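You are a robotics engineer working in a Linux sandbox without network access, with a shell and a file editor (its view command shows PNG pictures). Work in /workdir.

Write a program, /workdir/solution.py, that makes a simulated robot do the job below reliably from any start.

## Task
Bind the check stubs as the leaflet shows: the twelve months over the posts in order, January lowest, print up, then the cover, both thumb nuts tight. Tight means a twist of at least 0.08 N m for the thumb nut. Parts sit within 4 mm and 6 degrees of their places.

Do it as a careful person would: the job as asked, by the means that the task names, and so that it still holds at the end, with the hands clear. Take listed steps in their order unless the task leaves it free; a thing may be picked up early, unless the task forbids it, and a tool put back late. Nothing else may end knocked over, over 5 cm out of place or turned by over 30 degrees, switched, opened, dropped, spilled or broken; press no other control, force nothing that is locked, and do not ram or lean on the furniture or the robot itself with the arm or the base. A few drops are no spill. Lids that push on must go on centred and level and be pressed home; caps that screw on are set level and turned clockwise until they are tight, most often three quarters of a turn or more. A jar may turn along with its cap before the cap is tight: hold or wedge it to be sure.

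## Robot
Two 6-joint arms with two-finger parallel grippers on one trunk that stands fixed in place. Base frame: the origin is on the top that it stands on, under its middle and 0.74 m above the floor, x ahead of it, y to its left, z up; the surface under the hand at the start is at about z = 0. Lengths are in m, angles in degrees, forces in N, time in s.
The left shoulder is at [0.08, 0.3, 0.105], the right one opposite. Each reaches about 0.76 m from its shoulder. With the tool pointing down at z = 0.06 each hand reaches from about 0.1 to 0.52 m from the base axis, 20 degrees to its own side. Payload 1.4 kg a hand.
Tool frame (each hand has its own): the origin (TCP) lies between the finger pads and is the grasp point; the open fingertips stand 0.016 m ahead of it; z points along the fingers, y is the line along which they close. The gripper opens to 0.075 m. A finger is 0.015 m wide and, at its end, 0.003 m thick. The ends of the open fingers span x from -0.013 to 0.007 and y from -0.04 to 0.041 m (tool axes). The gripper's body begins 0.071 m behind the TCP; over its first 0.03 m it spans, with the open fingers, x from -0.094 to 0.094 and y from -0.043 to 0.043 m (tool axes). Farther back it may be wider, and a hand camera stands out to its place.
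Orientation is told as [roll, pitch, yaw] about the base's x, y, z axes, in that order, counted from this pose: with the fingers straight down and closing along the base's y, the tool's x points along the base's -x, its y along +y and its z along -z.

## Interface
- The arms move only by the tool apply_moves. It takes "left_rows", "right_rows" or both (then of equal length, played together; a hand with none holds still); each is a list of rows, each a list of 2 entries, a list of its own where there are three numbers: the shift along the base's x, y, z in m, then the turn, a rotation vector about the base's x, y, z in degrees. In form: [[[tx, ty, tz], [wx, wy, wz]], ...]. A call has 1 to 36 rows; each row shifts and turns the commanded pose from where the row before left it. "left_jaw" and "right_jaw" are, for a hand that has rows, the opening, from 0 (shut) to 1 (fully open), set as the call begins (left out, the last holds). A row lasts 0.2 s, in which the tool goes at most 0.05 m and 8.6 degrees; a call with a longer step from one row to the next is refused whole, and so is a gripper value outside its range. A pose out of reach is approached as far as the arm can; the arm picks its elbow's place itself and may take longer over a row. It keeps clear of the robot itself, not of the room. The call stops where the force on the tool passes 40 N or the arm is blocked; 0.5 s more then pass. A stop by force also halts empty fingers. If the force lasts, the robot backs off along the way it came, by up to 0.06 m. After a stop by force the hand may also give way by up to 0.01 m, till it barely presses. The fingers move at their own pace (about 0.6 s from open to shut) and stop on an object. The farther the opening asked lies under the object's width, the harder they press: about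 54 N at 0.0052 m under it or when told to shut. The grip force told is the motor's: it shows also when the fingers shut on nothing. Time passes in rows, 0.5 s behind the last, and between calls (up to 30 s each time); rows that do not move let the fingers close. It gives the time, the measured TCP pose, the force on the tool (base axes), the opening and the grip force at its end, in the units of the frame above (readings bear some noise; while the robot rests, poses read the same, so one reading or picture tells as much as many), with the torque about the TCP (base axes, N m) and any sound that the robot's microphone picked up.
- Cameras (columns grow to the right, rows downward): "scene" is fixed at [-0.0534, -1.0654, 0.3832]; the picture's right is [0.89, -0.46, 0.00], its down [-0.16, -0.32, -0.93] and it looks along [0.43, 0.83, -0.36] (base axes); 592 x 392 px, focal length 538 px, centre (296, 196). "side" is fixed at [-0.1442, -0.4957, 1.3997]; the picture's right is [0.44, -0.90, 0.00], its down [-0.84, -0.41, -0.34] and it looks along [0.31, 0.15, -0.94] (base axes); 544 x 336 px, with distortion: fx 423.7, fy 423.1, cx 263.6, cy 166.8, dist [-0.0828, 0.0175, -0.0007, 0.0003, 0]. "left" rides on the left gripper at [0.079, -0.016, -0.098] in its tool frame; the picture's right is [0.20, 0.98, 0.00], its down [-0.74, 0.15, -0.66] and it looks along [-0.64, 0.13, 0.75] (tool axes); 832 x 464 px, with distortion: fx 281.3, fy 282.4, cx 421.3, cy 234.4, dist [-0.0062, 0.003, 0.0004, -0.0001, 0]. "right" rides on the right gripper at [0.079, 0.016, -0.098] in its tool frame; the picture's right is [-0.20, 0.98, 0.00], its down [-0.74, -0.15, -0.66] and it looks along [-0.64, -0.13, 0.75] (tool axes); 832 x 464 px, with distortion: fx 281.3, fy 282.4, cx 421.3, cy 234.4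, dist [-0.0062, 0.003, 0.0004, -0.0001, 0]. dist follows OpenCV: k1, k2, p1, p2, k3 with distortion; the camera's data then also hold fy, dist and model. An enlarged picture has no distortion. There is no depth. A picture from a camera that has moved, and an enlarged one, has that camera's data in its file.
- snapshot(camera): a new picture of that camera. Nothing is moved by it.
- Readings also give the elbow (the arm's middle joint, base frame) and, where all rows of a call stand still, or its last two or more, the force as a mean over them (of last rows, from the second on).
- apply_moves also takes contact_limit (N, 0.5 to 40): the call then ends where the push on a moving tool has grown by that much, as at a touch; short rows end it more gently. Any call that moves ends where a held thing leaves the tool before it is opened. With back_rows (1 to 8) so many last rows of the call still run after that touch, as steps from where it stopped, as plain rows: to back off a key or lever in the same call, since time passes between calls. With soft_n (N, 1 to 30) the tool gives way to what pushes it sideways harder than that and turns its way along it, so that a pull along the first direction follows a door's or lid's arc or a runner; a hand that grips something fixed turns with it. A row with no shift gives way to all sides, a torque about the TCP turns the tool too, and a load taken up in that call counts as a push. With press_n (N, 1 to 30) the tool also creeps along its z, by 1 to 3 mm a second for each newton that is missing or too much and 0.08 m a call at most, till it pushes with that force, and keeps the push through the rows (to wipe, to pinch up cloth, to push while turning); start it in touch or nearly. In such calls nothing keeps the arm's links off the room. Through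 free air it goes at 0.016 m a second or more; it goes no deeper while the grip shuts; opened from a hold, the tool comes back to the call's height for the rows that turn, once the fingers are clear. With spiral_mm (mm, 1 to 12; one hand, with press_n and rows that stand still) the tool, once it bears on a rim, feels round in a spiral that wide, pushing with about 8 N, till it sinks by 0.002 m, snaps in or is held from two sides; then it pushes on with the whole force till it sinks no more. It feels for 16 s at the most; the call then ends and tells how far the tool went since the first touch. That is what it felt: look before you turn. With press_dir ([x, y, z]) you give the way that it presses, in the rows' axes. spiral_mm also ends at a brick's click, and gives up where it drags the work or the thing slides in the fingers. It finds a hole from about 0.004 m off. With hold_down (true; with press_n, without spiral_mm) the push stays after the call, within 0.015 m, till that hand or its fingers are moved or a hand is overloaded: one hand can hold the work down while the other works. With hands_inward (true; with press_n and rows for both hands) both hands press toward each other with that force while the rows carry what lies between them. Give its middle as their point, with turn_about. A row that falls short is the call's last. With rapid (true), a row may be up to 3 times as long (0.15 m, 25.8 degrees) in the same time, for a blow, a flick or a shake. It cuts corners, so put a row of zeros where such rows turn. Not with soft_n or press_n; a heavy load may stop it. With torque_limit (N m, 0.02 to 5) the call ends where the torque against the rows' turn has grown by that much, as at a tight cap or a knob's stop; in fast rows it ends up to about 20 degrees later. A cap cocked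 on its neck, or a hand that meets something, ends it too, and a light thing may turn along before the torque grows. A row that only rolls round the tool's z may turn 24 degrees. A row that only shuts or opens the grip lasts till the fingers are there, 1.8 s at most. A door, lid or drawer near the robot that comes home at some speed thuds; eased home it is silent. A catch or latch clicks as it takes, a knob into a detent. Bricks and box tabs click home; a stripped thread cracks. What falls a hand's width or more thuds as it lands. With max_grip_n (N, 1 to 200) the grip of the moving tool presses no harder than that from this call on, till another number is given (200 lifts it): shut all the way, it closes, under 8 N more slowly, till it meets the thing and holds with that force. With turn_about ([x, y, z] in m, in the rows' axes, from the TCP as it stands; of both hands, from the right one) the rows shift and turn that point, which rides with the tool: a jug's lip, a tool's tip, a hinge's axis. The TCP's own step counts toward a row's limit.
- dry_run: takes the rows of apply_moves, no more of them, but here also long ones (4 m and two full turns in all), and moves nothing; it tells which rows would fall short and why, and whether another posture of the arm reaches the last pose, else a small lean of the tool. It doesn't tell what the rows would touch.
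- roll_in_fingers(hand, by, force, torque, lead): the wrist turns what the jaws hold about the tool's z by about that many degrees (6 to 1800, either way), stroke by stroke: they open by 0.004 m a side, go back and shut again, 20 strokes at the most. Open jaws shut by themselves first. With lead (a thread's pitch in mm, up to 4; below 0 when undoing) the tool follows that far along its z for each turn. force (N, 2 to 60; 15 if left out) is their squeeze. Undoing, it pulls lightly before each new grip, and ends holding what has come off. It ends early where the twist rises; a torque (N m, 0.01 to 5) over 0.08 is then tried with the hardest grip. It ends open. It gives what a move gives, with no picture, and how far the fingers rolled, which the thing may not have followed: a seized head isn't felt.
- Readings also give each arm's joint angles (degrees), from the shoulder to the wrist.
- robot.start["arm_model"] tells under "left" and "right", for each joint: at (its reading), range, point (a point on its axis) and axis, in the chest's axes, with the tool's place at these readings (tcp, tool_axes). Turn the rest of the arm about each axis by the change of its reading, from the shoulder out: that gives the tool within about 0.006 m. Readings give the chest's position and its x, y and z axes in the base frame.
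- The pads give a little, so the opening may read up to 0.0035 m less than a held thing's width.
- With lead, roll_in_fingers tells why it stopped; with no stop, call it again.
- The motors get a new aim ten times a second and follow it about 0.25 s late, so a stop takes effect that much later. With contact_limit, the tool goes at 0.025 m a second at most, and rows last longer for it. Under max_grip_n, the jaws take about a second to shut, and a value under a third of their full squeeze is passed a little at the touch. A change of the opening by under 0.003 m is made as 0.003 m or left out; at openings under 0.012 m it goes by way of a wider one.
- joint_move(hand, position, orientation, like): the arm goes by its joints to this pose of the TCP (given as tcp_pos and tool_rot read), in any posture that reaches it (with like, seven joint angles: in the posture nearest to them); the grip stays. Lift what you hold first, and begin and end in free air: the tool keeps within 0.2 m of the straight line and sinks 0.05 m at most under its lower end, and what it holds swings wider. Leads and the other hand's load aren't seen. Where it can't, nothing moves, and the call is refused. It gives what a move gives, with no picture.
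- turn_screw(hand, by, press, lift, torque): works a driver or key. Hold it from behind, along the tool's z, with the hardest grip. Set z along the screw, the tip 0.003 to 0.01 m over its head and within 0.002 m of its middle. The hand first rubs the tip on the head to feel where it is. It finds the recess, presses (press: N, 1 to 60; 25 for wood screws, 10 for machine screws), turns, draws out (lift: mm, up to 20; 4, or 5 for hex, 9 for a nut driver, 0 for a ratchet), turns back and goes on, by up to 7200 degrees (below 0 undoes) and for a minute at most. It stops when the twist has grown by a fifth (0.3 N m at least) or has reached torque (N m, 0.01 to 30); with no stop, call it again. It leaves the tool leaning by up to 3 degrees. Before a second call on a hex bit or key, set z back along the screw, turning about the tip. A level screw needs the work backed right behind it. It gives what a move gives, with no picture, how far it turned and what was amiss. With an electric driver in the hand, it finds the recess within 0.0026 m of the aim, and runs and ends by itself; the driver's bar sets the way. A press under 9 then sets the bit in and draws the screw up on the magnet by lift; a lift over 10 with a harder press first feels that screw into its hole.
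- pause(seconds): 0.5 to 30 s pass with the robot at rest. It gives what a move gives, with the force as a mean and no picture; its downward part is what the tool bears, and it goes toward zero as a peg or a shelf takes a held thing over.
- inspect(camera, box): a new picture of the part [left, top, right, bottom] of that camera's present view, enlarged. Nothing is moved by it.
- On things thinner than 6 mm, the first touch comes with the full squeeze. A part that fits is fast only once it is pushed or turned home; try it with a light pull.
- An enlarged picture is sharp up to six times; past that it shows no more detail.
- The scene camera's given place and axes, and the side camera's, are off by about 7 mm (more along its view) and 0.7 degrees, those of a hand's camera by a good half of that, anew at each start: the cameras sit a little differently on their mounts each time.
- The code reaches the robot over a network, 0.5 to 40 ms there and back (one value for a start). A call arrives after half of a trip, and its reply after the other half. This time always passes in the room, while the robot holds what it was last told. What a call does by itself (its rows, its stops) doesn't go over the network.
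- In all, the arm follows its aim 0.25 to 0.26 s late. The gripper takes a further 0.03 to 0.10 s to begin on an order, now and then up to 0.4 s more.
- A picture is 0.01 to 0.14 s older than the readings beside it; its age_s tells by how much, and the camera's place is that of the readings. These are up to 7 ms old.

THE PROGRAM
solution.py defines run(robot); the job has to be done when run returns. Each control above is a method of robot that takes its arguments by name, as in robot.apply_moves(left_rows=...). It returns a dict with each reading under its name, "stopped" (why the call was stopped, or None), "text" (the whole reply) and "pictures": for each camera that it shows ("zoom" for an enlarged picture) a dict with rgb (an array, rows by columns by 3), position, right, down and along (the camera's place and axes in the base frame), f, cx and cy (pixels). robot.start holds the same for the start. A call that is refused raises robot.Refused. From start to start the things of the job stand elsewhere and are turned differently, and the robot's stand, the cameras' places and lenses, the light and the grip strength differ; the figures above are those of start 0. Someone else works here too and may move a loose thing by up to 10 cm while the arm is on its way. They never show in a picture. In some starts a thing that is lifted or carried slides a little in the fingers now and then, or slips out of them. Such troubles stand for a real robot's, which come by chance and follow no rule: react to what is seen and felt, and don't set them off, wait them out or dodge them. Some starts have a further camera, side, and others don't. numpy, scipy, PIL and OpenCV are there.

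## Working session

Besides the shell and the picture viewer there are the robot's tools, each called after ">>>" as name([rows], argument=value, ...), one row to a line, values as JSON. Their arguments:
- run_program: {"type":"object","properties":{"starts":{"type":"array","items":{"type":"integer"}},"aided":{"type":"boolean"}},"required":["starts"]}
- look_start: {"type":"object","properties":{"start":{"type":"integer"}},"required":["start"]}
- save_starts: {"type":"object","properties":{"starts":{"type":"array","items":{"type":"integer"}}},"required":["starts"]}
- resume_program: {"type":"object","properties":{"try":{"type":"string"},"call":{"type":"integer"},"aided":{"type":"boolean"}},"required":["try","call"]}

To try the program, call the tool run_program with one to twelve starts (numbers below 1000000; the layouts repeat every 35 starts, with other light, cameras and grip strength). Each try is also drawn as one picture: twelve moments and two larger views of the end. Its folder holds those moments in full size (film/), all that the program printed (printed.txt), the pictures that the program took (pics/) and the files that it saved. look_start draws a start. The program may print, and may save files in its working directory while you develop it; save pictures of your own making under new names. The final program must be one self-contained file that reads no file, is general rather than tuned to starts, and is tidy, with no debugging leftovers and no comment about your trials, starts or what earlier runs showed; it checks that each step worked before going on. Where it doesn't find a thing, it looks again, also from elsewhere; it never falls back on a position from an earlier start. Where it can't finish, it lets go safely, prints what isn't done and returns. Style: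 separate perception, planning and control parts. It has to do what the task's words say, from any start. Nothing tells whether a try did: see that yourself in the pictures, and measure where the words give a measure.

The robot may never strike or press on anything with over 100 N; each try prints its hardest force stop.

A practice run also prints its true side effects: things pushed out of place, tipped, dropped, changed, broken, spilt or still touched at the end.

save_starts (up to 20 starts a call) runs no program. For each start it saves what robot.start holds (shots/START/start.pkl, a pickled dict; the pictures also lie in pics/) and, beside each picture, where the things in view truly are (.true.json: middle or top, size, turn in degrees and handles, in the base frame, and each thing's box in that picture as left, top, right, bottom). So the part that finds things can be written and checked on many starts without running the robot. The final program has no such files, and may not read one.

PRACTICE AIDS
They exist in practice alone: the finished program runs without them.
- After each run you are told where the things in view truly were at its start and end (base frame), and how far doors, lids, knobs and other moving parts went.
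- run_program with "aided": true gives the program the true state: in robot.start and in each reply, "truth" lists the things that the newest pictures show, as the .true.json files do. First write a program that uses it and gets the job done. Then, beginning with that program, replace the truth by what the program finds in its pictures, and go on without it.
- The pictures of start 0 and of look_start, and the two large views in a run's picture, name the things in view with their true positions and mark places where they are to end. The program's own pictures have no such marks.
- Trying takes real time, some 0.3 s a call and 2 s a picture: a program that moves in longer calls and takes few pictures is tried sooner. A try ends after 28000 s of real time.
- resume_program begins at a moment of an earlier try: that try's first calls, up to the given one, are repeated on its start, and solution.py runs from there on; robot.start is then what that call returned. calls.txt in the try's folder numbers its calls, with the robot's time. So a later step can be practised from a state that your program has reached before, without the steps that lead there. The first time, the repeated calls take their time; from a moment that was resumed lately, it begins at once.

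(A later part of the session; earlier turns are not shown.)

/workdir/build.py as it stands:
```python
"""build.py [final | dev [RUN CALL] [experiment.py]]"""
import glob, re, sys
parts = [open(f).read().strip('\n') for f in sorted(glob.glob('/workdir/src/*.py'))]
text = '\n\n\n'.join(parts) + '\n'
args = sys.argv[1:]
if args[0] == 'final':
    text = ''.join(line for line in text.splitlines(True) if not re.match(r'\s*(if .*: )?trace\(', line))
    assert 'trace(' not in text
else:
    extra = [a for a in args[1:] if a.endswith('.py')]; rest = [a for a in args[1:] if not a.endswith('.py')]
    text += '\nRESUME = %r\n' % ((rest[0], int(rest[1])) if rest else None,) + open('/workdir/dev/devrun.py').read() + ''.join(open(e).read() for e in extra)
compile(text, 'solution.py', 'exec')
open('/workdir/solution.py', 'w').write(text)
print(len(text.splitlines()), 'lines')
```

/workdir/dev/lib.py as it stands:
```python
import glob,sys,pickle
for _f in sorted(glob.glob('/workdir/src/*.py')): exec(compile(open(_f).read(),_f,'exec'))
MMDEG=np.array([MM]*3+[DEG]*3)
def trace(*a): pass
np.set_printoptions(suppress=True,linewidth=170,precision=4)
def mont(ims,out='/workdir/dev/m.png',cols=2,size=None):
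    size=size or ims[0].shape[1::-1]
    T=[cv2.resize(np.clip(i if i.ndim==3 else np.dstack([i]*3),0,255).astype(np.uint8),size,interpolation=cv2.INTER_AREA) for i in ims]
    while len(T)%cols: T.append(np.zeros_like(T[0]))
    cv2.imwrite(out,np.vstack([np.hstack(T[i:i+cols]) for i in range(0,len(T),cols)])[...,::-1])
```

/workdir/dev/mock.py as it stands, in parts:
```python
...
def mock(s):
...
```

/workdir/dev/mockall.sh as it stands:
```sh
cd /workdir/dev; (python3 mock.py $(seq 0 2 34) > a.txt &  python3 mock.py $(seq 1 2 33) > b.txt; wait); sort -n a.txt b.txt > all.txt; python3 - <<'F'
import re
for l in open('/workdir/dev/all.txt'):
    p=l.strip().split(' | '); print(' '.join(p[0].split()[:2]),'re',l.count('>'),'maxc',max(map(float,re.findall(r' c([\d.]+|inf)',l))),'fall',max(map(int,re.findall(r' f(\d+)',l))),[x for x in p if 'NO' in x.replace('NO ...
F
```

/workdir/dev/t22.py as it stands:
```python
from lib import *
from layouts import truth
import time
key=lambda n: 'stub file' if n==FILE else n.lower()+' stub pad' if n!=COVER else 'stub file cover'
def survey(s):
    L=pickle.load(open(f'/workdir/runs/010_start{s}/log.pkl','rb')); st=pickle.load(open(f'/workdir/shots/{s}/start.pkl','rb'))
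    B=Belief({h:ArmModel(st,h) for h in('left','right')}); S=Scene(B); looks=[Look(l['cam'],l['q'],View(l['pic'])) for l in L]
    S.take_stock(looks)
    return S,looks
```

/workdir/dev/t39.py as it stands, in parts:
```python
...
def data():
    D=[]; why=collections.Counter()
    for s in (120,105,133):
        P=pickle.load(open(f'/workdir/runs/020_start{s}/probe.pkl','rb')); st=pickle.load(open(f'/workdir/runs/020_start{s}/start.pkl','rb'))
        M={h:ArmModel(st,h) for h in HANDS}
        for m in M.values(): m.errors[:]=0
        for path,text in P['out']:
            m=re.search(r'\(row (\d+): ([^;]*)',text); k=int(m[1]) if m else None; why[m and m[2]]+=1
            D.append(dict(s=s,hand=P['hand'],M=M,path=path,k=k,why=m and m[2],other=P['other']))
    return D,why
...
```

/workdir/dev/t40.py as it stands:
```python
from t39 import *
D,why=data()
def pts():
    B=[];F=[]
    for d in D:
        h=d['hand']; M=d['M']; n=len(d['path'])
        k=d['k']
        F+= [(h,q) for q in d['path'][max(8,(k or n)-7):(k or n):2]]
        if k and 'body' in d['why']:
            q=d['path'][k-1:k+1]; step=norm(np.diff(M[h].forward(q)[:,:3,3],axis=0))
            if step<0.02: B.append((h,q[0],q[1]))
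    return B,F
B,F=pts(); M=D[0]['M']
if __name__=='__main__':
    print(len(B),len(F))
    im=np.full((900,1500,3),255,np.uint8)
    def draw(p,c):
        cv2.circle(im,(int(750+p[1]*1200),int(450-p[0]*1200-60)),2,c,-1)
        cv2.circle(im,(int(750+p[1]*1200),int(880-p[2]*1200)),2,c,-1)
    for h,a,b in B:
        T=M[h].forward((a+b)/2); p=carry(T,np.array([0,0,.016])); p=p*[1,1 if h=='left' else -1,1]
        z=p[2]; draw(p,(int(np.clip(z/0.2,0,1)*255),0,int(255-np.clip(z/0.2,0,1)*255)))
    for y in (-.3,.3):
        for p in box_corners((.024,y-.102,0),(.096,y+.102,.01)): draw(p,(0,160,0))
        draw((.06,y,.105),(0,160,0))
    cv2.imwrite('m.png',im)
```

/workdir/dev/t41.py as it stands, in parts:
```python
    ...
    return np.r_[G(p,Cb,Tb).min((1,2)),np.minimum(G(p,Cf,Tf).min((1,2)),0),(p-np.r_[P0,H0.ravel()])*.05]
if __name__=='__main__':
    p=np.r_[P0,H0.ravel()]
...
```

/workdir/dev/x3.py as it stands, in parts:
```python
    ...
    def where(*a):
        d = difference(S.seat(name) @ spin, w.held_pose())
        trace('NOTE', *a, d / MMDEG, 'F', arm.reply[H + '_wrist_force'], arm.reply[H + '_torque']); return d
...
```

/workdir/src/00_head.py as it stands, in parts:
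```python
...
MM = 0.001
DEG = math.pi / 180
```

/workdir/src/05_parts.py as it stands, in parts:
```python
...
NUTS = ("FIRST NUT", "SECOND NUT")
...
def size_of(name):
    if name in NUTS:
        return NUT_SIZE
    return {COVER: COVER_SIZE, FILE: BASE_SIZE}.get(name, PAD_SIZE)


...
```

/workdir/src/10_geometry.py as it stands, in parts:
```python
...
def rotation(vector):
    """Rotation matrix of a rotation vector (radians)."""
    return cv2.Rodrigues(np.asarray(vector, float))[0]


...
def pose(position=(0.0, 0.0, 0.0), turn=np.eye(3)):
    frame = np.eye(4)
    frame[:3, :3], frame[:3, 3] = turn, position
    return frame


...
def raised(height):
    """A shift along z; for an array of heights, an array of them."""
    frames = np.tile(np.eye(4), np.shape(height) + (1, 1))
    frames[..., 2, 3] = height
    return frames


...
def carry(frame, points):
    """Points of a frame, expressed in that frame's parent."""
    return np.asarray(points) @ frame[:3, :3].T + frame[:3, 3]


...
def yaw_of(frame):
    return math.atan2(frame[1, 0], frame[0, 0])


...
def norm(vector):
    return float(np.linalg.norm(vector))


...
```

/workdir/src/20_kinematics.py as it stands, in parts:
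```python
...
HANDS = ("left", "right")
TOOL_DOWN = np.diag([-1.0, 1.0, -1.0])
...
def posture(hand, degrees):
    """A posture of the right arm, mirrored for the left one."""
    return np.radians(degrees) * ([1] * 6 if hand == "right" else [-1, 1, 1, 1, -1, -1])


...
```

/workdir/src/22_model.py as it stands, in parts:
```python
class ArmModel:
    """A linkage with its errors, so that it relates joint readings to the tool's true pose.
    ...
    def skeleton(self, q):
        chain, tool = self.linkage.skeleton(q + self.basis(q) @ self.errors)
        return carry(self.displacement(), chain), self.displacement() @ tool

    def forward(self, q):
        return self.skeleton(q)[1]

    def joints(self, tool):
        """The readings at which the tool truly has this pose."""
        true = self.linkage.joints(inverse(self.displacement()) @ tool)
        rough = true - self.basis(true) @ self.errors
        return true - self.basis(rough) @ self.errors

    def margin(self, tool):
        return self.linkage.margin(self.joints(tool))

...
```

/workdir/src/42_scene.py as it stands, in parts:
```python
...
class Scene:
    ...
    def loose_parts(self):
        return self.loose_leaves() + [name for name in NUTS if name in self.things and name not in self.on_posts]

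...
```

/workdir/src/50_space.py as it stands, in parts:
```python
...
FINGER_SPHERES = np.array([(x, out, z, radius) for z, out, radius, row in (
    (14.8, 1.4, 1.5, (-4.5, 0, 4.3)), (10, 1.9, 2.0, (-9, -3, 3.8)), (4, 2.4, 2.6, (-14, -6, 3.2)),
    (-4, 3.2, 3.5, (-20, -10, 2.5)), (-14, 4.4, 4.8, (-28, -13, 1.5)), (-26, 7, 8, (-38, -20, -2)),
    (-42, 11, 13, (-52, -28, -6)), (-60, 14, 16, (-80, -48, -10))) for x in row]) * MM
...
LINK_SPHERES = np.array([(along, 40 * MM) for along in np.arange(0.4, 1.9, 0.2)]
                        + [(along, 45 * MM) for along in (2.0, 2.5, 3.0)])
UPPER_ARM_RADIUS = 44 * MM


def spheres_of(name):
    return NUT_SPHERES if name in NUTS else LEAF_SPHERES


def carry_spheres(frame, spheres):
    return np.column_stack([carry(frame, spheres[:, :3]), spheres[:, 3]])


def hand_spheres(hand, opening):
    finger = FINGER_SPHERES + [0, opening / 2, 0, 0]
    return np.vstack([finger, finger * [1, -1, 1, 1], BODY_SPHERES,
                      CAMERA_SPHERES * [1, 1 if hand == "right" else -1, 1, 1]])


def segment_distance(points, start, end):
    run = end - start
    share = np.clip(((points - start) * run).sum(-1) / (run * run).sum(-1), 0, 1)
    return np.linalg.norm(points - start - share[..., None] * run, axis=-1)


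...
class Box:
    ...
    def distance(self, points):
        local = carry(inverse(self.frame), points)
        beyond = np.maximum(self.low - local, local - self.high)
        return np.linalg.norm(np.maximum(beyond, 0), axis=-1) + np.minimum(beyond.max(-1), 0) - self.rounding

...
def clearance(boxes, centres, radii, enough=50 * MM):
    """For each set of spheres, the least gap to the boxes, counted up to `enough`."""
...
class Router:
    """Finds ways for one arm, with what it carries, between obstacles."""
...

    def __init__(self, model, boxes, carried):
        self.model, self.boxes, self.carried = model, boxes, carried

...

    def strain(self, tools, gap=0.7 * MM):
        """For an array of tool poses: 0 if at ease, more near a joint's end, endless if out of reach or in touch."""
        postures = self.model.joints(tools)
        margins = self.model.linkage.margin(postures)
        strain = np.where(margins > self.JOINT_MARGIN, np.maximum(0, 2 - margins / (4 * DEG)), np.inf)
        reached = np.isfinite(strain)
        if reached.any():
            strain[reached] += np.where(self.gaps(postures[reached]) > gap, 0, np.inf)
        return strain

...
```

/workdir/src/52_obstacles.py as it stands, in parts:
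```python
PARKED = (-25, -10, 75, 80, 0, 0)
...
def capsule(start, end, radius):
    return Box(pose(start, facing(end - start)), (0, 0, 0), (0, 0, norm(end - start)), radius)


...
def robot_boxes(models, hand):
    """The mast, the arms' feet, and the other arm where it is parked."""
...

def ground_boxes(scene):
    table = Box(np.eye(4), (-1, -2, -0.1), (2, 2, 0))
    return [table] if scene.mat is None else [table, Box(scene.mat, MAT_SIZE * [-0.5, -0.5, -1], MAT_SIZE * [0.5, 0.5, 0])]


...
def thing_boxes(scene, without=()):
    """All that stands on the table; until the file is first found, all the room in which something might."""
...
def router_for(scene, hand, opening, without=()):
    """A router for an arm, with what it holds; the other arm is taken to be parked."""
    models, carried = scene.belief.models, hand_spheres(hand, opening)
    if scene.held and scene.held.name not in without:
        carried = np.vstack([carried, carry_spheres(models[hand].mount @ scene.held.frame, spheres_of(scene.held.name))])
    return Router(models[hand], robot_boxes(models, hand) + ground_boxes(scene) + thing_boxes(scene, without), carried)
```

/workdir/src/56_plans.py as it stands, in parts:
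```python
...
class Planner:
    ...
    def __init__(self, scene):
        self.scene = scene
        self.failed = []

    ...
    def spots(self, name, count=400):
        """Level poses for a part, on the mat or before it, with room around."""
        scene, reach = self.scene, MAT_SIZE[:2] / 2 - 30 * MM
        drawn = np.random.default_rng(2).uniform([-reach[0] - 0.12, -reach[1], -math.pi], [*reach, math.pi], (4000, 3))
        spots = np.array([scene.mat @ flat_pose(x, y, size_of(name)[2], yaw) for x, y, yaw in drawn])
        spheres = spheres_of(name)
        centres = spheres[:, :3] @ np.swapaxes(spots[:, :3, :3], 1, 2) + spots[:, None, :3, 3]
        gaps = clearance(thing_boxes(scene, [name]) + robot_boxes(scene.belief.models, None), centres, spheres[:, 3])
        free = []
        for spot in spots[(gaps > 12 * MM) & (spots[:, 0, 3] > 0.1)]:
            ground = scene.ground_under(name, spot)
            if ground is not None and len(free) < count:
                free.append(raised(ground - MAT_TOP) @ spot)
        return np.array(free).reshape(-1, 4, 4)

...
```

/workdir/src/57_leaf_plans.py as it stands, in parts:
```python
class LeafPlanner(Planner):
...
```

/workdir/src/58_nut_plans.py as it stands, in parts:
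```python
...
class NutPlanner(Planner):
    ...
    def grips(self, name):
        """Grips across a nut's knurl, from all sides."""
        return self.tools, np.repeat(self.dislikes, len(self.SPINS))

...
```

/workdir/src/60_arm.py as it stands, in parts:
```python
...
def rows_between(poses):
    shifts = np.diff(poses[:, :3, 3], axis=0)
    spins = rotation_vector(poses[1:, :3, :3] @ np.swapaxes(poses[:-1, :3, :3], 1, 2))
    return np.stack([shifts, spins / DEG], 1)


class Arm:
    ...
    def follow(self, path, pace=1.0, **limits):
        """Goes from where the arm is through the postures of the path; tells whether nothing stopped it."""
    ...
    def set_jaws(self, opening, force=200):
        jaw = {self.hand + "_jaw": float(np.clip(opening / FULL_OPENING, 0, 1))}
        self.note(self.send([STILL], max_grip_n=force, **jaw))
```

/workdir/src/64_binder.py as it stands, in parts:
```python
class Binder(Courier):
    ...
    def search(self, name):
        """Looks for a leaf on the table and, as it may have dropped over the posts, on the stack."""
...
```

```bash
cd /workdir/dev && cat > t42.py <<'E'
from t41 import *
HS=hand_spheres('left',.065); n=len(FINGER_SPHERES)*2
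names='footx footr foottop plx plz ply plr plz2 upr up0 mastx0 mastz0 mastx1 mastr baser basetop cam body wrist'.split()
P0=np.array([60,50,110,60,0,80,50,40,44,0,0,90,-100,30,50,60,0,0,0],float)
def G(p,C,T):
    v=dict(zip(names,p*MM)); H=HS.copy(); H[n:n+16,3]+=v['body']; H[n+16:n+19,3]+=v['wrist']; H[n+19:,3]+=v['cam']
    X_=H[:,:3]@np.swapaxes(T[:,:3,:3],1,2)+T[:,None,:3,3]; A=X_.copy(); A[...,1]=.3+np.abs(np.abs(A[...,1])-.3)
    u=C[:,1:2]-C[:,:1]; u=u/np.linalg.norm(u,axis=-1,keepdims=True); a=np.array
    g=np.stack([segment_distance(A,a([v['footx'],.3,0]),a([v['footx'],.3,v['foottop']]))-v['footr'],segment_distance(A,a([v['plx'],.3,v['plz2']]),a([v['plx'],.3+v['ply'],v['plz']]))-v['plr'],
      segment_distance(X_,C[:,:1]+u*v['up0'],C[:,1:2])-v['upr'],segment_distance(X_,np.array([v['mastx0'],0,v['mastz0']]),np.array([v['mastx1'],0,.7]))-v['mastr'],segment_distance(X_,a([0,0,-.1]),a([0,0,v['basetop']]))-v['baser']],1)-H[:,3]
    return g/MM
def res(p):
    return np.r_[G(p,Cb,Tb).min((1,2)),np.minimum(G(p,Cf,Tf).min((1,2)),0),(p-P0)*.05]
if __name__=='__main__':
    p=P0
    for sc in (5,):
        r=least_squares(res,p,loss='soft_l1',f_scale=sc,max_nfev=40); p=r.x
        g=G(p,Cb,Tb); print(np.percentile(g.min((1,2)),[0,1,5,25,50,75,95,99,100]).round(1), np.percentile(G(p,Cf,Tf).min((1,2)),[0,.3,1,3]).round(1))
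    print({k:round(v) for k,v in zip(names,p)})
    idx=g.reshape(len(g),-1).argmin(1); m=g.min((1,2)); b,j=np.unravel_index(idx,g.shape[1:]); part=np.where(j<n,(j%(n//2))//3,np.where(j<n+16,10,np.where(j<n+19,11,12)))
    for k in sorted(set(zip(b,part))): w=(b==k[0])&(part==k[1]); print(int(k[0]),int(k[1]),w.sum(),np.percentile(m[w],[0,10,50,90,100]).round())
E
time python3 t42.py
```

```text
[-19.8 -12.   -7.   -2.7   0.6   3.6   8.6  19.   34.8] [-16.5  -7.1  -4.5  -1.3]
{'footx': 56, 'footr': 63, 'foottop': 96, 'plx': 59, 'plz': 30, 'ply': 77, 'plr': 41, 'plz2': 17, 'upr': 39, 'up0': -16, 'mastx0': -4, 'mastz0': 89, 'mastx1': -237, 'mastr': 24, 'baser': 48, 'basetop': 44, 'cam': -12, 'body': -7, 'wrist': 19}
0 0 20 [-17.  -4.   0.   4.   5.]
0 1 4 [-4. -3.  2.  3.  4.]
0 2 2 [1. 1. 3. 5. 6.]
0 3 7 [-3. -2.  0.  3.  3.]
0 5 8 [-0.  0.  2.  4.  5.]
0 6 38 [-4. -2.  0.  4.  6.]
0 7 39 [-8. -4. -0.  5.  7.]
0 12 38 [-11.  -7.   1.   7.   8.]
1 0 143 [-12.  -7.   0.   6.  35.]
1 1 18 [-9. -5.  1.  5.  6.]
1 2 15 [-4. -3.  0.  3.  6.]
1 3 13 [-2. -0.  3.  6.  7.]
1 4 7 [-3. -1.  1.  6.  6.]
1 5 14 [-3. -2.  3.  8. 12.]
1 6 15 [-7. -4. -2.  3.  7.]
1 7 20 [-13.  -7.  -3.   8.  10.]
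1 12 5 [-6. -3.  2.  6.  6.]
2 0 19 [-1.  1.  1.  4.  6.]
2 1 7 [-4. -2.  1.  4.  4.]
2 2 8 [-3. -0.  2.  4.  5.]
2 3 9 [-0.  0.  2.  4.  6.]
2 4 13 [-2.  1.  3.  5.  5.]
2 5 7 [-1. -1.  1.  2.  3.]
2 6 27 [-6. -3.  2.  5.  9.]
2 7 65 [-9. -5. -2.  4.  5.]
2 11 3 [-20. -16.  -2.   6.   8.]
2 12 107 [-8. -5.  1.  8. 14.]
3 0 3 [-0.  0.  2.  4.  4.]
3 6 9 [-7. -6. -4. -0.  3.]
3 7 152 [-8. -5.  0.  7. 30.]
3 10 12 [-6. -4.  1.  5.  5.]
3 11 44 [-18. -10.   2.  19.  25.]
3 12 19 [-6. -3.  1.  5.  6.]
4 0 29 [-9. -8. -0.  5.  8.]
4 1 7 [-3. -3.  1.  4.  5.]
4 2 7 [1. 2. 5. 6. 7.]
4 3 7 [1. 1. 4. 7. 8.]
4 4 2 [-4. -3.  1.  6.  7.]
4 5 8 [-4. -2.  1.  6.  9.]
4 6 16 [-12.  -6.   0.   5.   9.]
4 7 39 [-16. -11.  -0.   8.  10.]
4 10 1 [-1. -1. -1. -1. -1.]
4 11 1 [-4. -4. -4. -4. -4.]
4 12 1 [2. 2. 2. 2. 2.]
real	1m0.059s
user	0m58.239s
sys	0m4.218s
```

```bash
cd /workdir && python3 - <<'E'
import re
p='src/50_space.py'; s=open(p).read()
s=s.replace('''UPPER_ARM_RADIUS = 44 * MM
''','''UPPER_ARM_RADIUS = 45 * MM
''')
s=s.replace('''def carry_spheres(frame, spheres):
    return np.column_stack([carry(frame, spheres[:, :3]), spheres[:, 3]])
''','''def carry_spheres(frame, spheres):
    return np.column_stack([carry(frame, spheres[:, :3]), spheres[:, 3]])


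def centres_at(frames, spheres):
    return spheres[:, :3] @ np.swapaxes(frames[:, :3, :3], 1, 2) + frames[:, None, :3, 3]
''')
old=s[s.index('    def __init__(self, model, boxes, carried):'):s.index('    def strain(')]
new='''    def __init__(self, model, boxes, keep_out, hand, load):
        self.model, self.boxes, self.keep_out = model, boxes, keep_out
        self.hand, self.carried = hand, np.vstack([hand, load])

    def gaps(self, postures):
        """For each posture, the least gap to the obstacles or to the robot itself."""
        postures = np.atleast_2d(postures)
        chain, tool = self.model.skeleton(postures)
        links = np.maximum(0, 1 - np.abs(LINK_SPHERES[:, :1] - np.arange(4))) @ chain
        centres = np.concatenate([links, centres_at(tool, self.carried)], 1)
        gaps = clearance(self.boxes, centres, np.r_[LINK_SPHERES[:, 1], self.carried[:, 3]], 1.2 * self.TRAVEL_GAP)
        return np.minimum(gaps, self.own_gaps(postures))

    def own_gaps(self, postures):
        """The gaps to where the robot will not let its hand go. It goes by its readings, and keeps a margin of its own."""
        chain, tool = self.model.linkage.skeleton(postures)
        centres = centres_at(tool, self.carried)
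        upper_arm = segment_distance(centres, chain[:, :1], chain[:, 1:2]) - self.carried[:, 3] - UPPER_ARM_RADIUS
        return 2 * np.minimum(upper_arm.min(1), clearance(self.keep_out, centres[:, :len(self.hand)], self.hand[:, 3], self.TRAVEL_GAP))

'''
s=s.replace(old,new); open(p,'w').write(s)
p='src/52_obstacles.py'; s=open(p).read()
s=s.replace('''def ground_boxes(scene):''','''def keep_out_boxes(models):
    """The room round the mast and the arms' feet that the robot keeps its hands out of."""
    boxes = [capsule(Z * 0, Z * 0.045, 56 * MM), capsule(Z * 0.09, np.array([-0.2, 0.0, 0.7]), 36 * MM)]
    for foot in (model.linkage.foot for model in models.values()):
        boxes += [capsule(foot - X * 0.004, foot + (-0.004, 0, 0.096), 68 * MM),
                  capsule(foot + (0, -0.077, 0.028), foot + (0, 0.077, 0.028), 47 * MM)]
    return boxes


def ground_boxes(scene):''')
old=s[s.index('    models, carried = scene.belief.models'):]
new='''    models, load = scene.belief.models, np.zeros((0, 4))
    if scene.held and scene.held.name not in without:
        load = carry_spheres(models[hand].mount @ scene.held.frame, spheres_of(scene.held.name))
    boxes = robot_boxes(models, hand) + ground_boxes(scene) + thing_boxes(scene, without)
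    return Router(models[hand], boxes, keep_out_boxes(models), hand_spheres(hand, opening), load)
'''
s=s.replace(old,new); open(p,'w').write(s)
p='src/56_plans.py'; s=open(p).read()
s=s.replace('''        centres = spheres[:, :3] @ np.swapaxes(spots[:, :3, :3], 1, 2) + spots[:, None, :3, 3]
        gaps = clearance(thing_boxes(scene, [name]) + robot_boxes(scene.belief.models, None), centres, spheres[:, 3])
''','''        boxes = thing_boxes(scene, [name]) + robot_boxes(scene.belief.models, None)
        gaps = clearance(boxes, centres_at(spots, spheres), spheres[:, 3])
''')
open(p,'w').write(s)
E
cat src/10_geometry.py | sed -n 1,95p; cd dev; cat > t43.py <<'E'
from t39 import *
D,why=data(); b=[];f=[]
for d in D:
    h=d['hand']; M=d['M']; R=Router(M[h],robot_boxes(M,h),keep_out_boxes(M),hand_spheres(h,.065),np.zeros((0,4))); g=R.gaps(d['path'])/MM
    if d['k']: b.append((g[1:d['k']+1].min(),'other' in d['why']))
    else: f.append(g.min())
b=np.array(b); print('blocked but passed by mine',(b[:,0]>.7).mean(),np.sort(b[b[:,0]>.7][:,0]).round()[::-1][:40], b[b[:,0]>.7][:,1].sum()); print('free but refused by mine',(np.array(f)<.7).mean())
E
python3 t43.py; time bash mockall.sh
```

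```text
# ---------------------------------------------------------------- geometry

X, Y, Z = np.eye(3)


def skew(v):
    return np.array([[0.0, -v[2], v[1]], [v[2], 0.0, -v[0]], [-v[1], v[0], 0.0]])


def rotation(vector):
    """Rotation matrix of a rotation vector (radians)."""
    return cv2.Rodrigues(np.asarray(vector, float))[0]


def rotation_vector(matrix):
    return Rotation.from_matrix(matrix).as_rotvec()


def pose(position=(0.0, 0.0, 0.0), turn=np.eye(3)):
    frame = np.eye(4)
    frame[:3, :3], frame[:3, 3] = turn, position
    return frame


def flat_pose(x, y, z, yaw):
    return pose((x, y, z), rotation(Z * yaw))


def raised(height):
    """A shift along z; for an array of heights, an array of them."""
    frames = np.tile(np.eye(4), np.shape(height) + (1, 1))
    frames[..., 2, 3] = height
    return frames


def facing(direction):
    """A rotation that turns z into that direction by the shortest way."""
    axis = np.cross(Z, direction)
    return rotation(axis / (norm(axis) + 1e-12) * math.atan2(norm(axis), direction[2]))


def inverse(frame):
    return pose(-frame[:3, :3].T @ frame[:3, 3], frame[:3, :3].T)


def carry(frame, points):
    """Points of a frame, expressed in that frame's parent."""
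    return np.asarray(points) @ frame[:3, :3].T + frame[:3, 3]


def nudge(frame, step):
    """The frame shifted by step[:3] and turned by step[3:], both in its own axes."""
    return frame @ pose(step[:3], rotation(step[3:]))


def difference(frame, other):
    """The step that nudges frame onto other."""
    between = inverse(frame) @ other
    return np.r_[between[:3, 3], rotation_vector(between[:3, :3])]


def adjoint(frame):
    """Turns a nudge of a frame's parent into the nudge that the frame gets from it."""
    back = inverse(frame)
    matrix = np.zeros((6, 6))
    matrix[:3, :3] = matrix[3:, 3:] = back[:3, :3]
    matrix[:3, 3:] = skew(back[:3, 3]) @ back[:3, :3]
    return matrix


def yaw_of(frame):
    return math.atan2(frame[1, 0], frame[0, 0])


def lean_of(frame):
    return math.acos(np.clip(frame[2, 2], -1.0, 1.0))


def wrap(angle):
    return (angle + math.pi) % (2 * math.pi) - math.pi


def norm(vector):
    return float(np.linalg.norm(vector))


def box_corners(low, high):
    return np.array(list(itertools.product(*zip(low, high))))


def between(start, end, shift=8 * MM, turn=3 * DEG):
    """Poses along the straight way from one pose to another, both included."""
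    step = difference(start, end)
    count = 1 + math.ceil(max(norm(step[:3]) / shift, norm(step[3:]) / turn, 1))
    return np.array([nudge(start, step * share) for share in np.linspace(0, 1, count)])
blocked but passed by mine 0.04802021903959562 [26. 26. 24. 21. 20. 20. 16. 15. 14. 14. 14. 13. 12. 11. 11. 11. 10. 10.  8.  8.  8.  7.  7.  7.  7.  7.  6.  6.  6.  6.  5.  5.  5.  4.  4.  4.  4.  3.  3.  3.] 31.0
free but refused by mine 0.42564441506939854
0 7s re 1 maxc 3.7 fall 62 [] ['FIR r l-30 > r l15 c0.6 m120 Sr15/120 c0.4', 'SEC r l20 c0.7 m120 Sr20/120 c0.4']
1 9s re 2 maxc 2.0 fall 55 ['1 9s EARLY COV r-1 a-15 u-10 >'] ['FIR r l25 c0.9 m120 Sr25/120 c0.4', 'SEC r l15 c0.8 m90 Sr15/90 c0.6']
2 8s re 1 maxc 1.9 fall 74 [] ['FIR r l20 c0.7 m120 Sr20/120 c0.3', 'SEC r l15 c0.6 m120 Sr15/120 c0.4']
3 10s re 2 maxc 1.1 fall 62 [] ['FIR r l35 c1.1 m120 Sr15/120 c0.4', 'SEC r l15 c0.5 m120 Sr15/120 c0.4']
4 8s re 1 maxc 2.4 fall 55 [] ['FIR r l25 c0.8 m120 Sr25/120 c0.3', 'SEC r l15 c0.6 m120 Sr15/120 c0.4']
5 7s re 0 maxc 2.2 fall 62 [] ['FIR l l15 c0.6 m120 Sl15/120 c0.4', 'SEC l l15 c0.6 m120 Sl15/120 c0.4']
6 7s re 0 maxc 1.9 fall 62 [] ['FIR r l20 c0.7 m120 Sr20/120 c0.3', 'SEC r l15 c0.6 m120 Sr15/120 c0.4']
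7 9s re 1 maxc 0.8 fall 55 [] ['FIR r l25 c0.8 m120 Sr25/120 c0.3', 'SEC r l15 c0.6 m120 Sr15/120 c0.4']
8 11s re 3 maxc 2.1 fall 55 ['8 11s EARLY COV r+1 a-20 u37 >'] ['FIR r l35 c1.1 m120 Sr25/120 c0.4', 'SEC r l15 c0.8 m90 Sr15/90 c0.6']
9 10s re 2 maxc 3.1 fall 60 [] ['FIR r l25 c0.9 m120 Sr25/120 c0.4', 'SEC r l15 c0.8 m90 Sr15/90 c0.6']
10 10s re 1 maxc 1.3 fall 55 ['MAY NONE'] ['FIR r l20 c0.7 m120 Sr20/120 c0.4', 'SEC r l10 c0.9 m90 Sr15/120 c0.4']
11 8s re 1 maxc 2.9 fall 60 ['11 8s EARLY COV l+1 a-5 u26 >'] ['FIR l l15 c0.6 m120 Sl15/120 c0.4', 'SEC l l15 c0.6 m120 Sl15/120 c0.4']
12 7s re 0 maxc 2.1 fall 55 [] ['FIR r l20 c0.7 m120 Sr20/120 c0.4', 'SEC r l15 c0.6 m120 Sr15/120 c0.4']
13 7s re 0 maxc 1.4 fall 60 [] ['FIR r l25 c0.8 m120 Sr25/120 c0.3', 'SEC r l10 c1.0 m90 Sr15/120 c0.4']
14 8s re 2 maxc 0.9 fall 55 [] ['FIR r l25 c0.9 m120 Sr25/120 c0.4', 'SEC r l15 c0.8 m90 Sr15/90 c0.6']
15 12s re 6 maxc 2.2 fall 55 [] ['FIR l l15 c0.6 m120 Sl15/120 c0.4', 'SEC l l15 c0.6 m120 Sl15/120 c0.4']
16 6s re 0 maxc 2.8 fall 55 [] ['FIR l l35 c1.8 m120 Sl15/120 c0.4', 'SEC l l15 c0.6 m120 Sl15/120 c0.4']
17 8s re 2 maxc 1.8 fall 55 ['17 8s EARLY OCT l+1 a20 u32 >', 'EARLY FIR l l-10 >'] ['FIR l l15 c0.6 m120 Sl15/120 c0.4', 'SEC l l15 c0.5 m120 Sl15/120 c0.4']
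18 8s re 2 maxc 0.9 fall 55 [] ['FIR l l-5 > r l25 c0.9 m120 Sr25/120 c0.4', 'SEC r l15 c0.8 m90 Sr15/90 c0.6']
19 9s re 3 maxc 2.8 fall 74 [] ['FIR r l-10 > r l20 c0.7 m120 Sr20/120 c0.3', 'SEC r l10 c0.8 m90 Sr15/120 c0.4']
20 8s re 2 maxc 0.9 fall 62 [] ['FIR r l15 c0.6 m120 Sr15/120 c0.4', 'SEC r l10 c0.8 m90 Sr15/120 c0.4']
21 7s re 1 maxc 2.0 fall 62 [] ['FIR r l5 > r l15 c0.5 m120 Sr15/120 c0.4', 'SEC r l15 c0.5 m120 Sr15/120 c0.4']
22 6s re 0 maxc 2.8 fall 62 [] ['FIR l l15 c0.6 m120 Sl15/120 c0.4', 'SEC l l15 c0.6 m120 Sl15/120 c0.4']
23 6s re 0 maxc 1.8 fall 55 [] ['FIR l l15 c0.6 m120 Sl15/120 c0.4', 'SEC l l15 c0.6 m120 Sl15/120 c0.4']
24 6s re 0 maxc 3.4 fall 80 [] ['FIR r l15 c0.5 m120 Sr15/120 c0.4', 'SEC r l10 c0.8 m90 Sr15/120 c0.4']
25 9s re 1 maxc 1.3 fall 60 [] ['FIR l l35 c1.3 m90 Sr25/120 c0.3', 'SEC r l0 > r l15 c0.6 m120 Sr15/120 c0.4']
26 9s re 2 maxc 0.9 fall 60 [] ['FIR r l25 c0.9 m120 Sr25/120 c0.4', 'SEC r l15 c0.8 m90 Sr15/90 c0.6']
27 7s re 0 maxc 3.9 fall 55 [] ['FIR r l30 c1.0 m120 Sr30/120 c0.3', 'SEC r l25 c0.8 m120 Sr25/120 c0.3']
28 8s re 1 maxc 0.8 fall 55 [] ['FIR r l25 c0.8 m120 Sr25/120 c0.3', 'SEC r l15 c0.6 m120 Sr15/120 c0.4']
29 10s re 2 maxc 3.3 fall 60 [] ['FIR r l35 c1.1 m120 Sr25/120 c0.4', 'SEC r l15 c0.8 m90 Sr15/90 c0.6']
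30 9s re 1 maxc 0.9 fall 55 [] ['FIR r l30 c0.9 m120 Sr25/120 c0.4', 'SEC r l15 c0.8 m90 Sr15/90 c0.6']
31 9s re 1 maxc 1.0 fall 62 [] ['FIR l l15 c0.6 m120 Sl15/120 c0.4', 'SEC l l15 c0.6 m120 Sl15/120 c0.4']
32 9s re 1 maxc 1.9 fall 74 [] ['FIR r l0 > r l20 c0.7 m120 Sr20/120 c0.3', 'SEC r l35 c1.1 m120 Sr15/120 c0.4']
33 11s re 2 maxc 1.9 fall 74 [] ['FIR r l20 c0.7 m120 Sr20/120 c0.3', 'SEC r l15 c0.6 m120 Sr15/120 c0.4']
34 12s re 3 maxc 1.9 fall 74 [] ['FIR r l20 c0.7 m120 Sr20/120 c0.3', 'SEC r l15 c0.6 m120 Sr15/120 c0.4']
real	2m28.923s
user	4m49.269s
sys	0m5.944s
```

```bash
cd /workdir/dev && grep -E '^(10|15) ' all.txt; cat > t44.py <<'E'
from mock import *
for s in range(35):
    S,st=mock(s); PL=LeafPlanner(S); PN=NutPlanner(S); out=[]
    for n in S.loose_parts():
        f=S.things[n]
        if f[0,3]>0.17: continue
        P=PN if n in NUTS else PL; tools,dis=P.grips(n); best=(-1e3,)
        for h in HANDS:
            R=router_for(S,h,size_of(n)[1]+7*MM,[n]); q=R.model.joints(f@tools); ok=R.model.linkage.margin(q)>2*DEG
            if not ok.any(): continue
            og=R.own_gaps(q[ok])/2; R.own_gaps=lambda p: np.ones(len(p)); g=R.gaps(q[ok]); og[g<.7*MM]=-1
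            best=max(best,(round(og.max()/MM),h[0],int((og>0).sum())))
        if best[0]<20: out.append((n[:3],np.round(f[:2,3],3).tolist(),round(yaw_of(f)/DEG),best))
    if out: print(s,out)
E
python3 t44.py
```

```text
10 10s JAN r-1 a-15 u3 c0.2 f55 | FEB r+1 a25 u19 c1.3 f7 | MAR r-1 a-20 u4 c0.0 f43 | APR l+1 a-25 u-5 c0.1 f38 | MAY NONE | JUN r-1 a-35 u6 c0.4 f25 | JUL r-1 a10 u-16 > r-1 a-20 u4 c0.0 f1 | AUG r-1 a-15 u3 c0.2 f2 | SEP r-1 a-20 u4 c0.0 f2 | OCT l+1 a-25 u-5 c0.1 f2 | NOV l+1 a-25 u-5 c0.1 f2 | DEC l+1 a-25 u-5 c0.1 f2 | COV r-1 a-20 u4 c0.0 f2 | FIR r l20 c0.7 m120 Sr20/120 c0.4 | SEC r l10 c0.9 m90 Sr15/120 c0.4
15 12s JAN r-1 a-15 u3 > l-1 a-15 u3 c0.2 f55 | FEB l-1 a-15 u3 c0.1 f48 | MAR r-1 a-20 u4 > l-1 a-20 u4 c0.0 f43 | APR l-1 a-20 u4 c0.0 f32 | MAY l-1 a-10 u-39 c2.2 f24 | JUN l+1 a-20 u-4 > l-1 a-20 u4 c0.0 f13 | JUL l-1 a-20 u4 c0.0 f1 | AUG l+1 a-20 u-4 > l-1 a-20 u4 c0.0 f2 | SEP r-1 a-20 u4 > l-1 a-20 u4 c0.0 f2 | OCT l-1 a-20 u4 c0.0 f2 | NOV l-1 a-20 u4 c0.0 f2 | DEC l+1 a-20 u-4 > l-1 a-20 u4 c0.0 f2 | COV l-1 a-15 u-24 c1.0 f2 | FIR l l15 c0.6 m120 Sl15/120 c0.4 | SEC l l15 c0.6 m120 Sl15/120 c0.4
10 [('MAY', [0.032, 0.119], -126, (-2, 'r', 0))]
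14 [('MAY', [0.066, 0.142], 96, (11, 'r', 19))]
15 [('MAY', [0.045, 0.444], -159, (14, 'l', 27))]
17 [('FIR', [0.144, 0.262], -39, (1, 'l', 1))]
19 [('FIR', [0.147, -0.276], -1, (8, 'r', 6))]
20 [('SEC', [0.01, -0.183], -117, (9, 'r', 24))]
21 [('FIR', [0.125, -0.221], -10, (14, 'r', 16))]
25 [('FIR', [0.079, -0.166], -131, (9, 'r', 18))]
29 [('MAY', [0.075, 0.152], 19, (11, 'l', 44))]
32 [('FIR', [0.136, -0.233], 92, (19, 'r', 13))]
34 [('OCT', [0.101, 0.128], 70, (14, 'l', 50))]
```

```bash
cd /workdir && cat > dev/x8.py <<'E'

def EXPERIMENT(job):
    import re
    w = job.worker; R = w.robot.r
    for hand, arm in w.arms.items(): arm.follow([posture(hand, w.LIFTED), posture(hand, PARKED)])
    rnd = np.random.default_rng(5)
    hand = 'left'; arm = w.arms[hand]; L = arm.model.linkage; out = []
    nominal = {h: ArmModel(R.start, h) for h in HANDS}
    for m in nominal.values(): m.errors[:] = 0
    router = Router(nominal[hand], robot_boxes(nominal, hand), keep_out_boxes(nominal), hand_spheres(hand, 0.026), np.zeros((0, 4)))
    arm.follow([posture(hand, (0, 30, 75, 75, 0, 0))]); goals = []
    while len(goals) < 500:
        turn = rotation(Z * rnd.uniform(-4, 4)) @ rotation(Y * rnd.uniform(-50, 50) * DEG) @ rotation(X * rnd.normal() * 12 * DEG) @ TOOL_DOWN
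        goal = pose((rnd.uniform(-0.02, 0.2), rnd.uniform(-0.3, 0.55), rnd.uniform(0.012, 0.04)), turn)
        q = L.joints(goal)
        if L.margin(q) > 2 * DEG and -0.04 < router.own_gaps(q[None])[0] < 0.02: goals.append(q)
    K = {}
    for opening in (0.026, 0.065):
        arm.set_jaws(opening); K[opening] = []
        for q in goals:
            up = L.joints(raised(0.07) @ L.forward(q))
            if not L.margin(up) > 0: up = arm.q + 0.7 * (q - arm.q)
            path = np.vstack([np.linspace(arm.q, up, 9)[:-1], np.linspace(up, q, 25)])
            try: r = R.dry_run(**{hand + '_rows': rows_between(L.forward(path)).tolist()})
            except R.Refused as e: continue
            out.append((path, r['text'], opening)); m = re.search(r'\(row (\d+)', r['text']); K[opening].append(int(m[1]) if m else 0)
    pickle.dump(dict(hand=hand, out=out), open('probe.pkl', 'wb'))
    for k, v in K.items(): print(k, v[:40])
E
python3 build.py dev dev/x8.py
```

```text
2765 lines
```

>>> run_program(starts=[120], aided=true)

```text
start 120: the program ran to its end; ended at 32 s after 1005 calls; force stops 0; side effects: none; picture: runs/021_start120/film.png
truly, at the start (base frame, m): stub file middle [0.283, 0.18, 0.081], turned 176.0 degrees; january stub pad middle [0.3, -0.078, 0.011], turned -88.0 degrees; february stub pad middle [0.183, 0.065, 0.011], turned -134.0 degrees; march stub pad middle [0.395, 0.058, 0.011], turned -90.0 degrees; april stub pad middle [0.3, 0.352, 0.011], turned -86.0 degrees; may stub pad middle [0.045, 0.444, 0.005], turned -159.0 degrees; june stub pad middle [0.441, 0.343, 0.011], turned -50.0 degrees; july stub pad middle [0.177, -0.057, 0.011], turned -165.0 degrees; august stub pad middle [0.395, -0.078, 0.011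], turned -90.0 degrees; september stub pad middle [0.3, 0.058, 0.011], turned -86.0 degrees; october stub pad middle [0.206, 0.424, 0.011], turned -101.0 degrees; november stub pad middle [0.395, 0.488, 0.011], turned -88.0 degrees; december stub pad middle [0.287, 0.514, 0.011], turned 91.0 degrees; stub file cover middle [0.395, 0.205, 0.01], turned -92.0 degrees; thumb nut middle [0.22, 0.289, 0.013], turned -165.0 degrees; thumb nut middle [0.091, 0.062, 0.007], turned -178.0 degrees
truly, at the end (base frame, m): stub file middle [0.283, 0.18, 0.081], turned 176.0 degrees; january stub pad middle [0.3, -0.078, 0.011], turned -88.0 degrees; february stub pad middle [0.183, 0.065, 0.011], turned -134.0 degrees; march stub pad middle [0.395, 0.058, 0.011], turned -90.0 degrees; april stub pad middle [0.3, 0.352, 0.011], turned -86.0 degrees; may stub pad middle [0.045, 0.444, 0.005], turned -159.0 degrees; june stub pad middle [0.441, 0.343, 0.011], turned -50.0 degrees; july stub pad middle [0.177, -0.057, 0.011], turned -165.0 degrees; august stub pad middle [0.395, -0.078, 0.011], turned -90.0 degrees; september stub pad middle [0.3, 0.058, 0.011], turned -86.0 degrees; october stub pad middle [0.206, 0.424, 0.011], turned -101.0 degrees; november stub pad middle [0.395, 0.488, 0.011], turned -88.0 degrees; december stub pad middle [0.287, 0.514, 0.011], turned 91.0 degrees; stub file cover middle [0.395, 0.205, 0.01], turned -92.0 degrees; thumb nut middle [0.22, 0.289, 0.013], turned -165.0 degrees; thumb nut middle [0.091, 0.062, 0.007], turned -178.0 degrees
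0.026 [0, 25, 30, 28, 21, 30, 8, 8, 30, 0, 29, 0, 0, 8, 0, 0, 0, 7, 20, 0, 0, 8, 0, 27, 29, 0, 0, 25, 0, 14, 32, 0, 27, 16, 10, 0, 31, 0, 0, 0]
0.065 [0, 13, 26, 15, 21, 19, 8, 8, 28, 31, 23, 32, 0, 8, 0, 30, 0, 7, 8, 24, 31, 8, 32, 21, 13, 0, 0, 26, 20, 10, 0, 0, 8, 10, 8, 0, 31, 0, 0, 0]
calls 5 real 141 s stack 0
```

```bash
cd /workdir/dev && cat > t45.py <<'E'
from t39 import *
from scipy.optimize import least_squares
D,why=data(); M=D[0]['M']; L=M['left'].linkage
E=[(d['path']*([1]*6 if d['hand']=='left' else [-1,1,1,1,-1,-1]),d['k'],d['why'],.065) for d in D]
for path,text,op in pickle.load(open('/workdir/runs/021_start120/probe.pkl','rb'))['out']:
    m=re.search(r'\(row (\d+): ([^;]*)',text); E.append((path,int(m[1]) if m else None,m and m[2],op))
B=[];F=[]
for path,k,w,op in E:
    n=k or len(path); F+=[(q,op) for q in path[max(8,n-4):n:3]]
    if k and 'body' in w and norm(np.diff(L.forward(path[k-1:k+1])[:,:3,3],axis=0))<.02: B.append((path[k-1:k+1].mean(0),op))
def prep(B):
    Q=np.array([b[0] for b in B]); C,T=L.skeleton(Q); HS=np.array([hand_spheres('left',b[1]) for b in B])
    return C,HS[...,:3]@np.swapaxes(T[:,:3,:3],1,2)+T[:,None,:3,3],T,Q,np.array([b[1] for b in B])
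PB,PF=prep(B),prep(F); R0=hand_spheres('left',0)[:,3]; n=len(FINGER_SPHERES)*2
if __name__=='__main__':
    print(len(B),len(F),collections.Counter(e[2] for e in E))
    low=PB[2][:,2,3]<.06
    for op in (.026,.065):
        w=low&(PB[4]==op); R=Router(M['left'],[],keep_out_boxes(M),hand_spheres('left',op),np.zeros((0,4))); g=R.own_gaps(PB[3][w])/2/MM
        print(op,w.sum(),np.percentile(g,[0,1,5,25,50,75,95,99,100]).round())
        P=PB[1][w]; G=np.stack([b.distance(P)-R0 for b in keep_out_boxes(M)]+[segment_distance(P,PB[0][w][:,:1],PB[0][w][:,1:2])-R0-UPPER_ARM_RADIUS],1)
        b,j=np.unravel_index(G.reshape(len(G),-1).argmin(1),G.shape[1:]); part=np.where(j<n,(j%(n//2))//9,np.where(j<n+16,10,np.where(j<n+19,11,12)))
        for k in sorted(set(zip(b,part))): u=(b==k[0])&(part==k[1]); print('  ',int(k[0]),int(k[1]),u.sum(),np.percentile(g[u],[0,10,50,90,100]).round())
E
python3 t45.py
```

```text
1413 6797 Counter({None: 1925, "the arm would meet the robot's body": 1652, 'the arm would meet the other arm': 117, 'joint 4 at its end (1 is at the shoulder)': 6})
0.026 99 [-19. -18. -15. -11.  -7.  -4.  -0.   1.   4.]
   0 0 8 [-14. -14. -12.  -7.  -5.]
   0 1 1 [-5. -5. -5. -5. -5.]
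   0 2 2 [-8. -7. -2.  3.  4.]
   0 10 6 [-19. -16. -14.  -4.  -0.]
   0 12 1 [-17. -17. -17. -17. -17.]
   1 2 1 [-12. -12. -12. -12. -12.]
   1 10 5 [-14. -14. -13. -10. -10.]
   1 12 1 [-15. -15. -15. -15. -15.]
   2 2 1 [-3. -3. -3. -3. -3.]
   2 10 3 [-10.  -9.  -6.  -5.  -4.]
   2 12 4 [-15. -14. -12. -11. -11.]
   3 0 12 [-9. -9. -4. -0.  1.]
   3 1 20 [-7. -6. -4. -1. -1.]
   3 2 9 [-13. -10.  -7.  -4.   1.]
   3 10 4 [-9. -9. -7. -5. -5.]
   4 10 1 [-14. -14. -14. -14. -14.]
   5 0 3 [-9. -7. -1.  0.  1.]
   5 1 1 [-3. -3. -3. -3. -3.]
   5 2 4 [-10.  -9.  -5.  -1.  -1.]
   5 10 1 [-3. -3. -3. -3. -3.]
   6 10 2 [-5. -5. -5. -4. -4.]
   6 12 9 [-18. -17. -10.  -5.  -5.]
0.065 502 [-30. -24. -20. -12.  -7.  -4.   1.   5.   7.]
   0 0 23 [-17. -14.  -6.  -3.  -2.]
   0 1 14 [-14. -11.  -6.  -2.   0.]
   0 2 45 [-24. -20. -10.  -4.  -2.]
   0 10 7 [-23. -20. -16.  -4.  -2.]
   0 12 2 [-18. -18. -17. -17. -17.]
   1 2 38 [-22. -19. -12.  -6.  -2.]
   1 10 12 [-24. -24. -17.   2.   6.]
   1 12 11 [-30. -27. -22.  -7.  -3.]
   2 0 3 [-22. -19.  -9.  -2.  -1.]
   2 2 37 [-10.  -7.  -2.   3.   7.]
   2 12 28 [-24. -23. -12.  -4.   1.]
   3 0 87 [-20. -14.  -7.  -2.   2.]
   3 1 34 [-11.  -8.  -4.   2.   7.]
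   3 2 56 [-19. -13.  -8.  -2.   6.]
   3 10 1 [-10. -10. -10. -10. -10.]
   3 12 4 [-24. -22. -16. -14. -13.]
   4 2 12 [-13. -13.  -7.  -4.  -3.]
   5 0 25 [-18. -10.  -4.   1.   4.]
   5 1 8 [-8. -6. -4. -0. -0.]
   5 2 12 [-18.  -8.  -4.   3.   3.]
   5 10 1 [-3. -3. -3. -3. -3.]
   5 12 1 [-12. -12. -12. -12. -12.]
   6 2 7 [-6. -6. -5.  2.  4.]
   6 12 34 [-20. -19. -14.  -7.  -5.]
```

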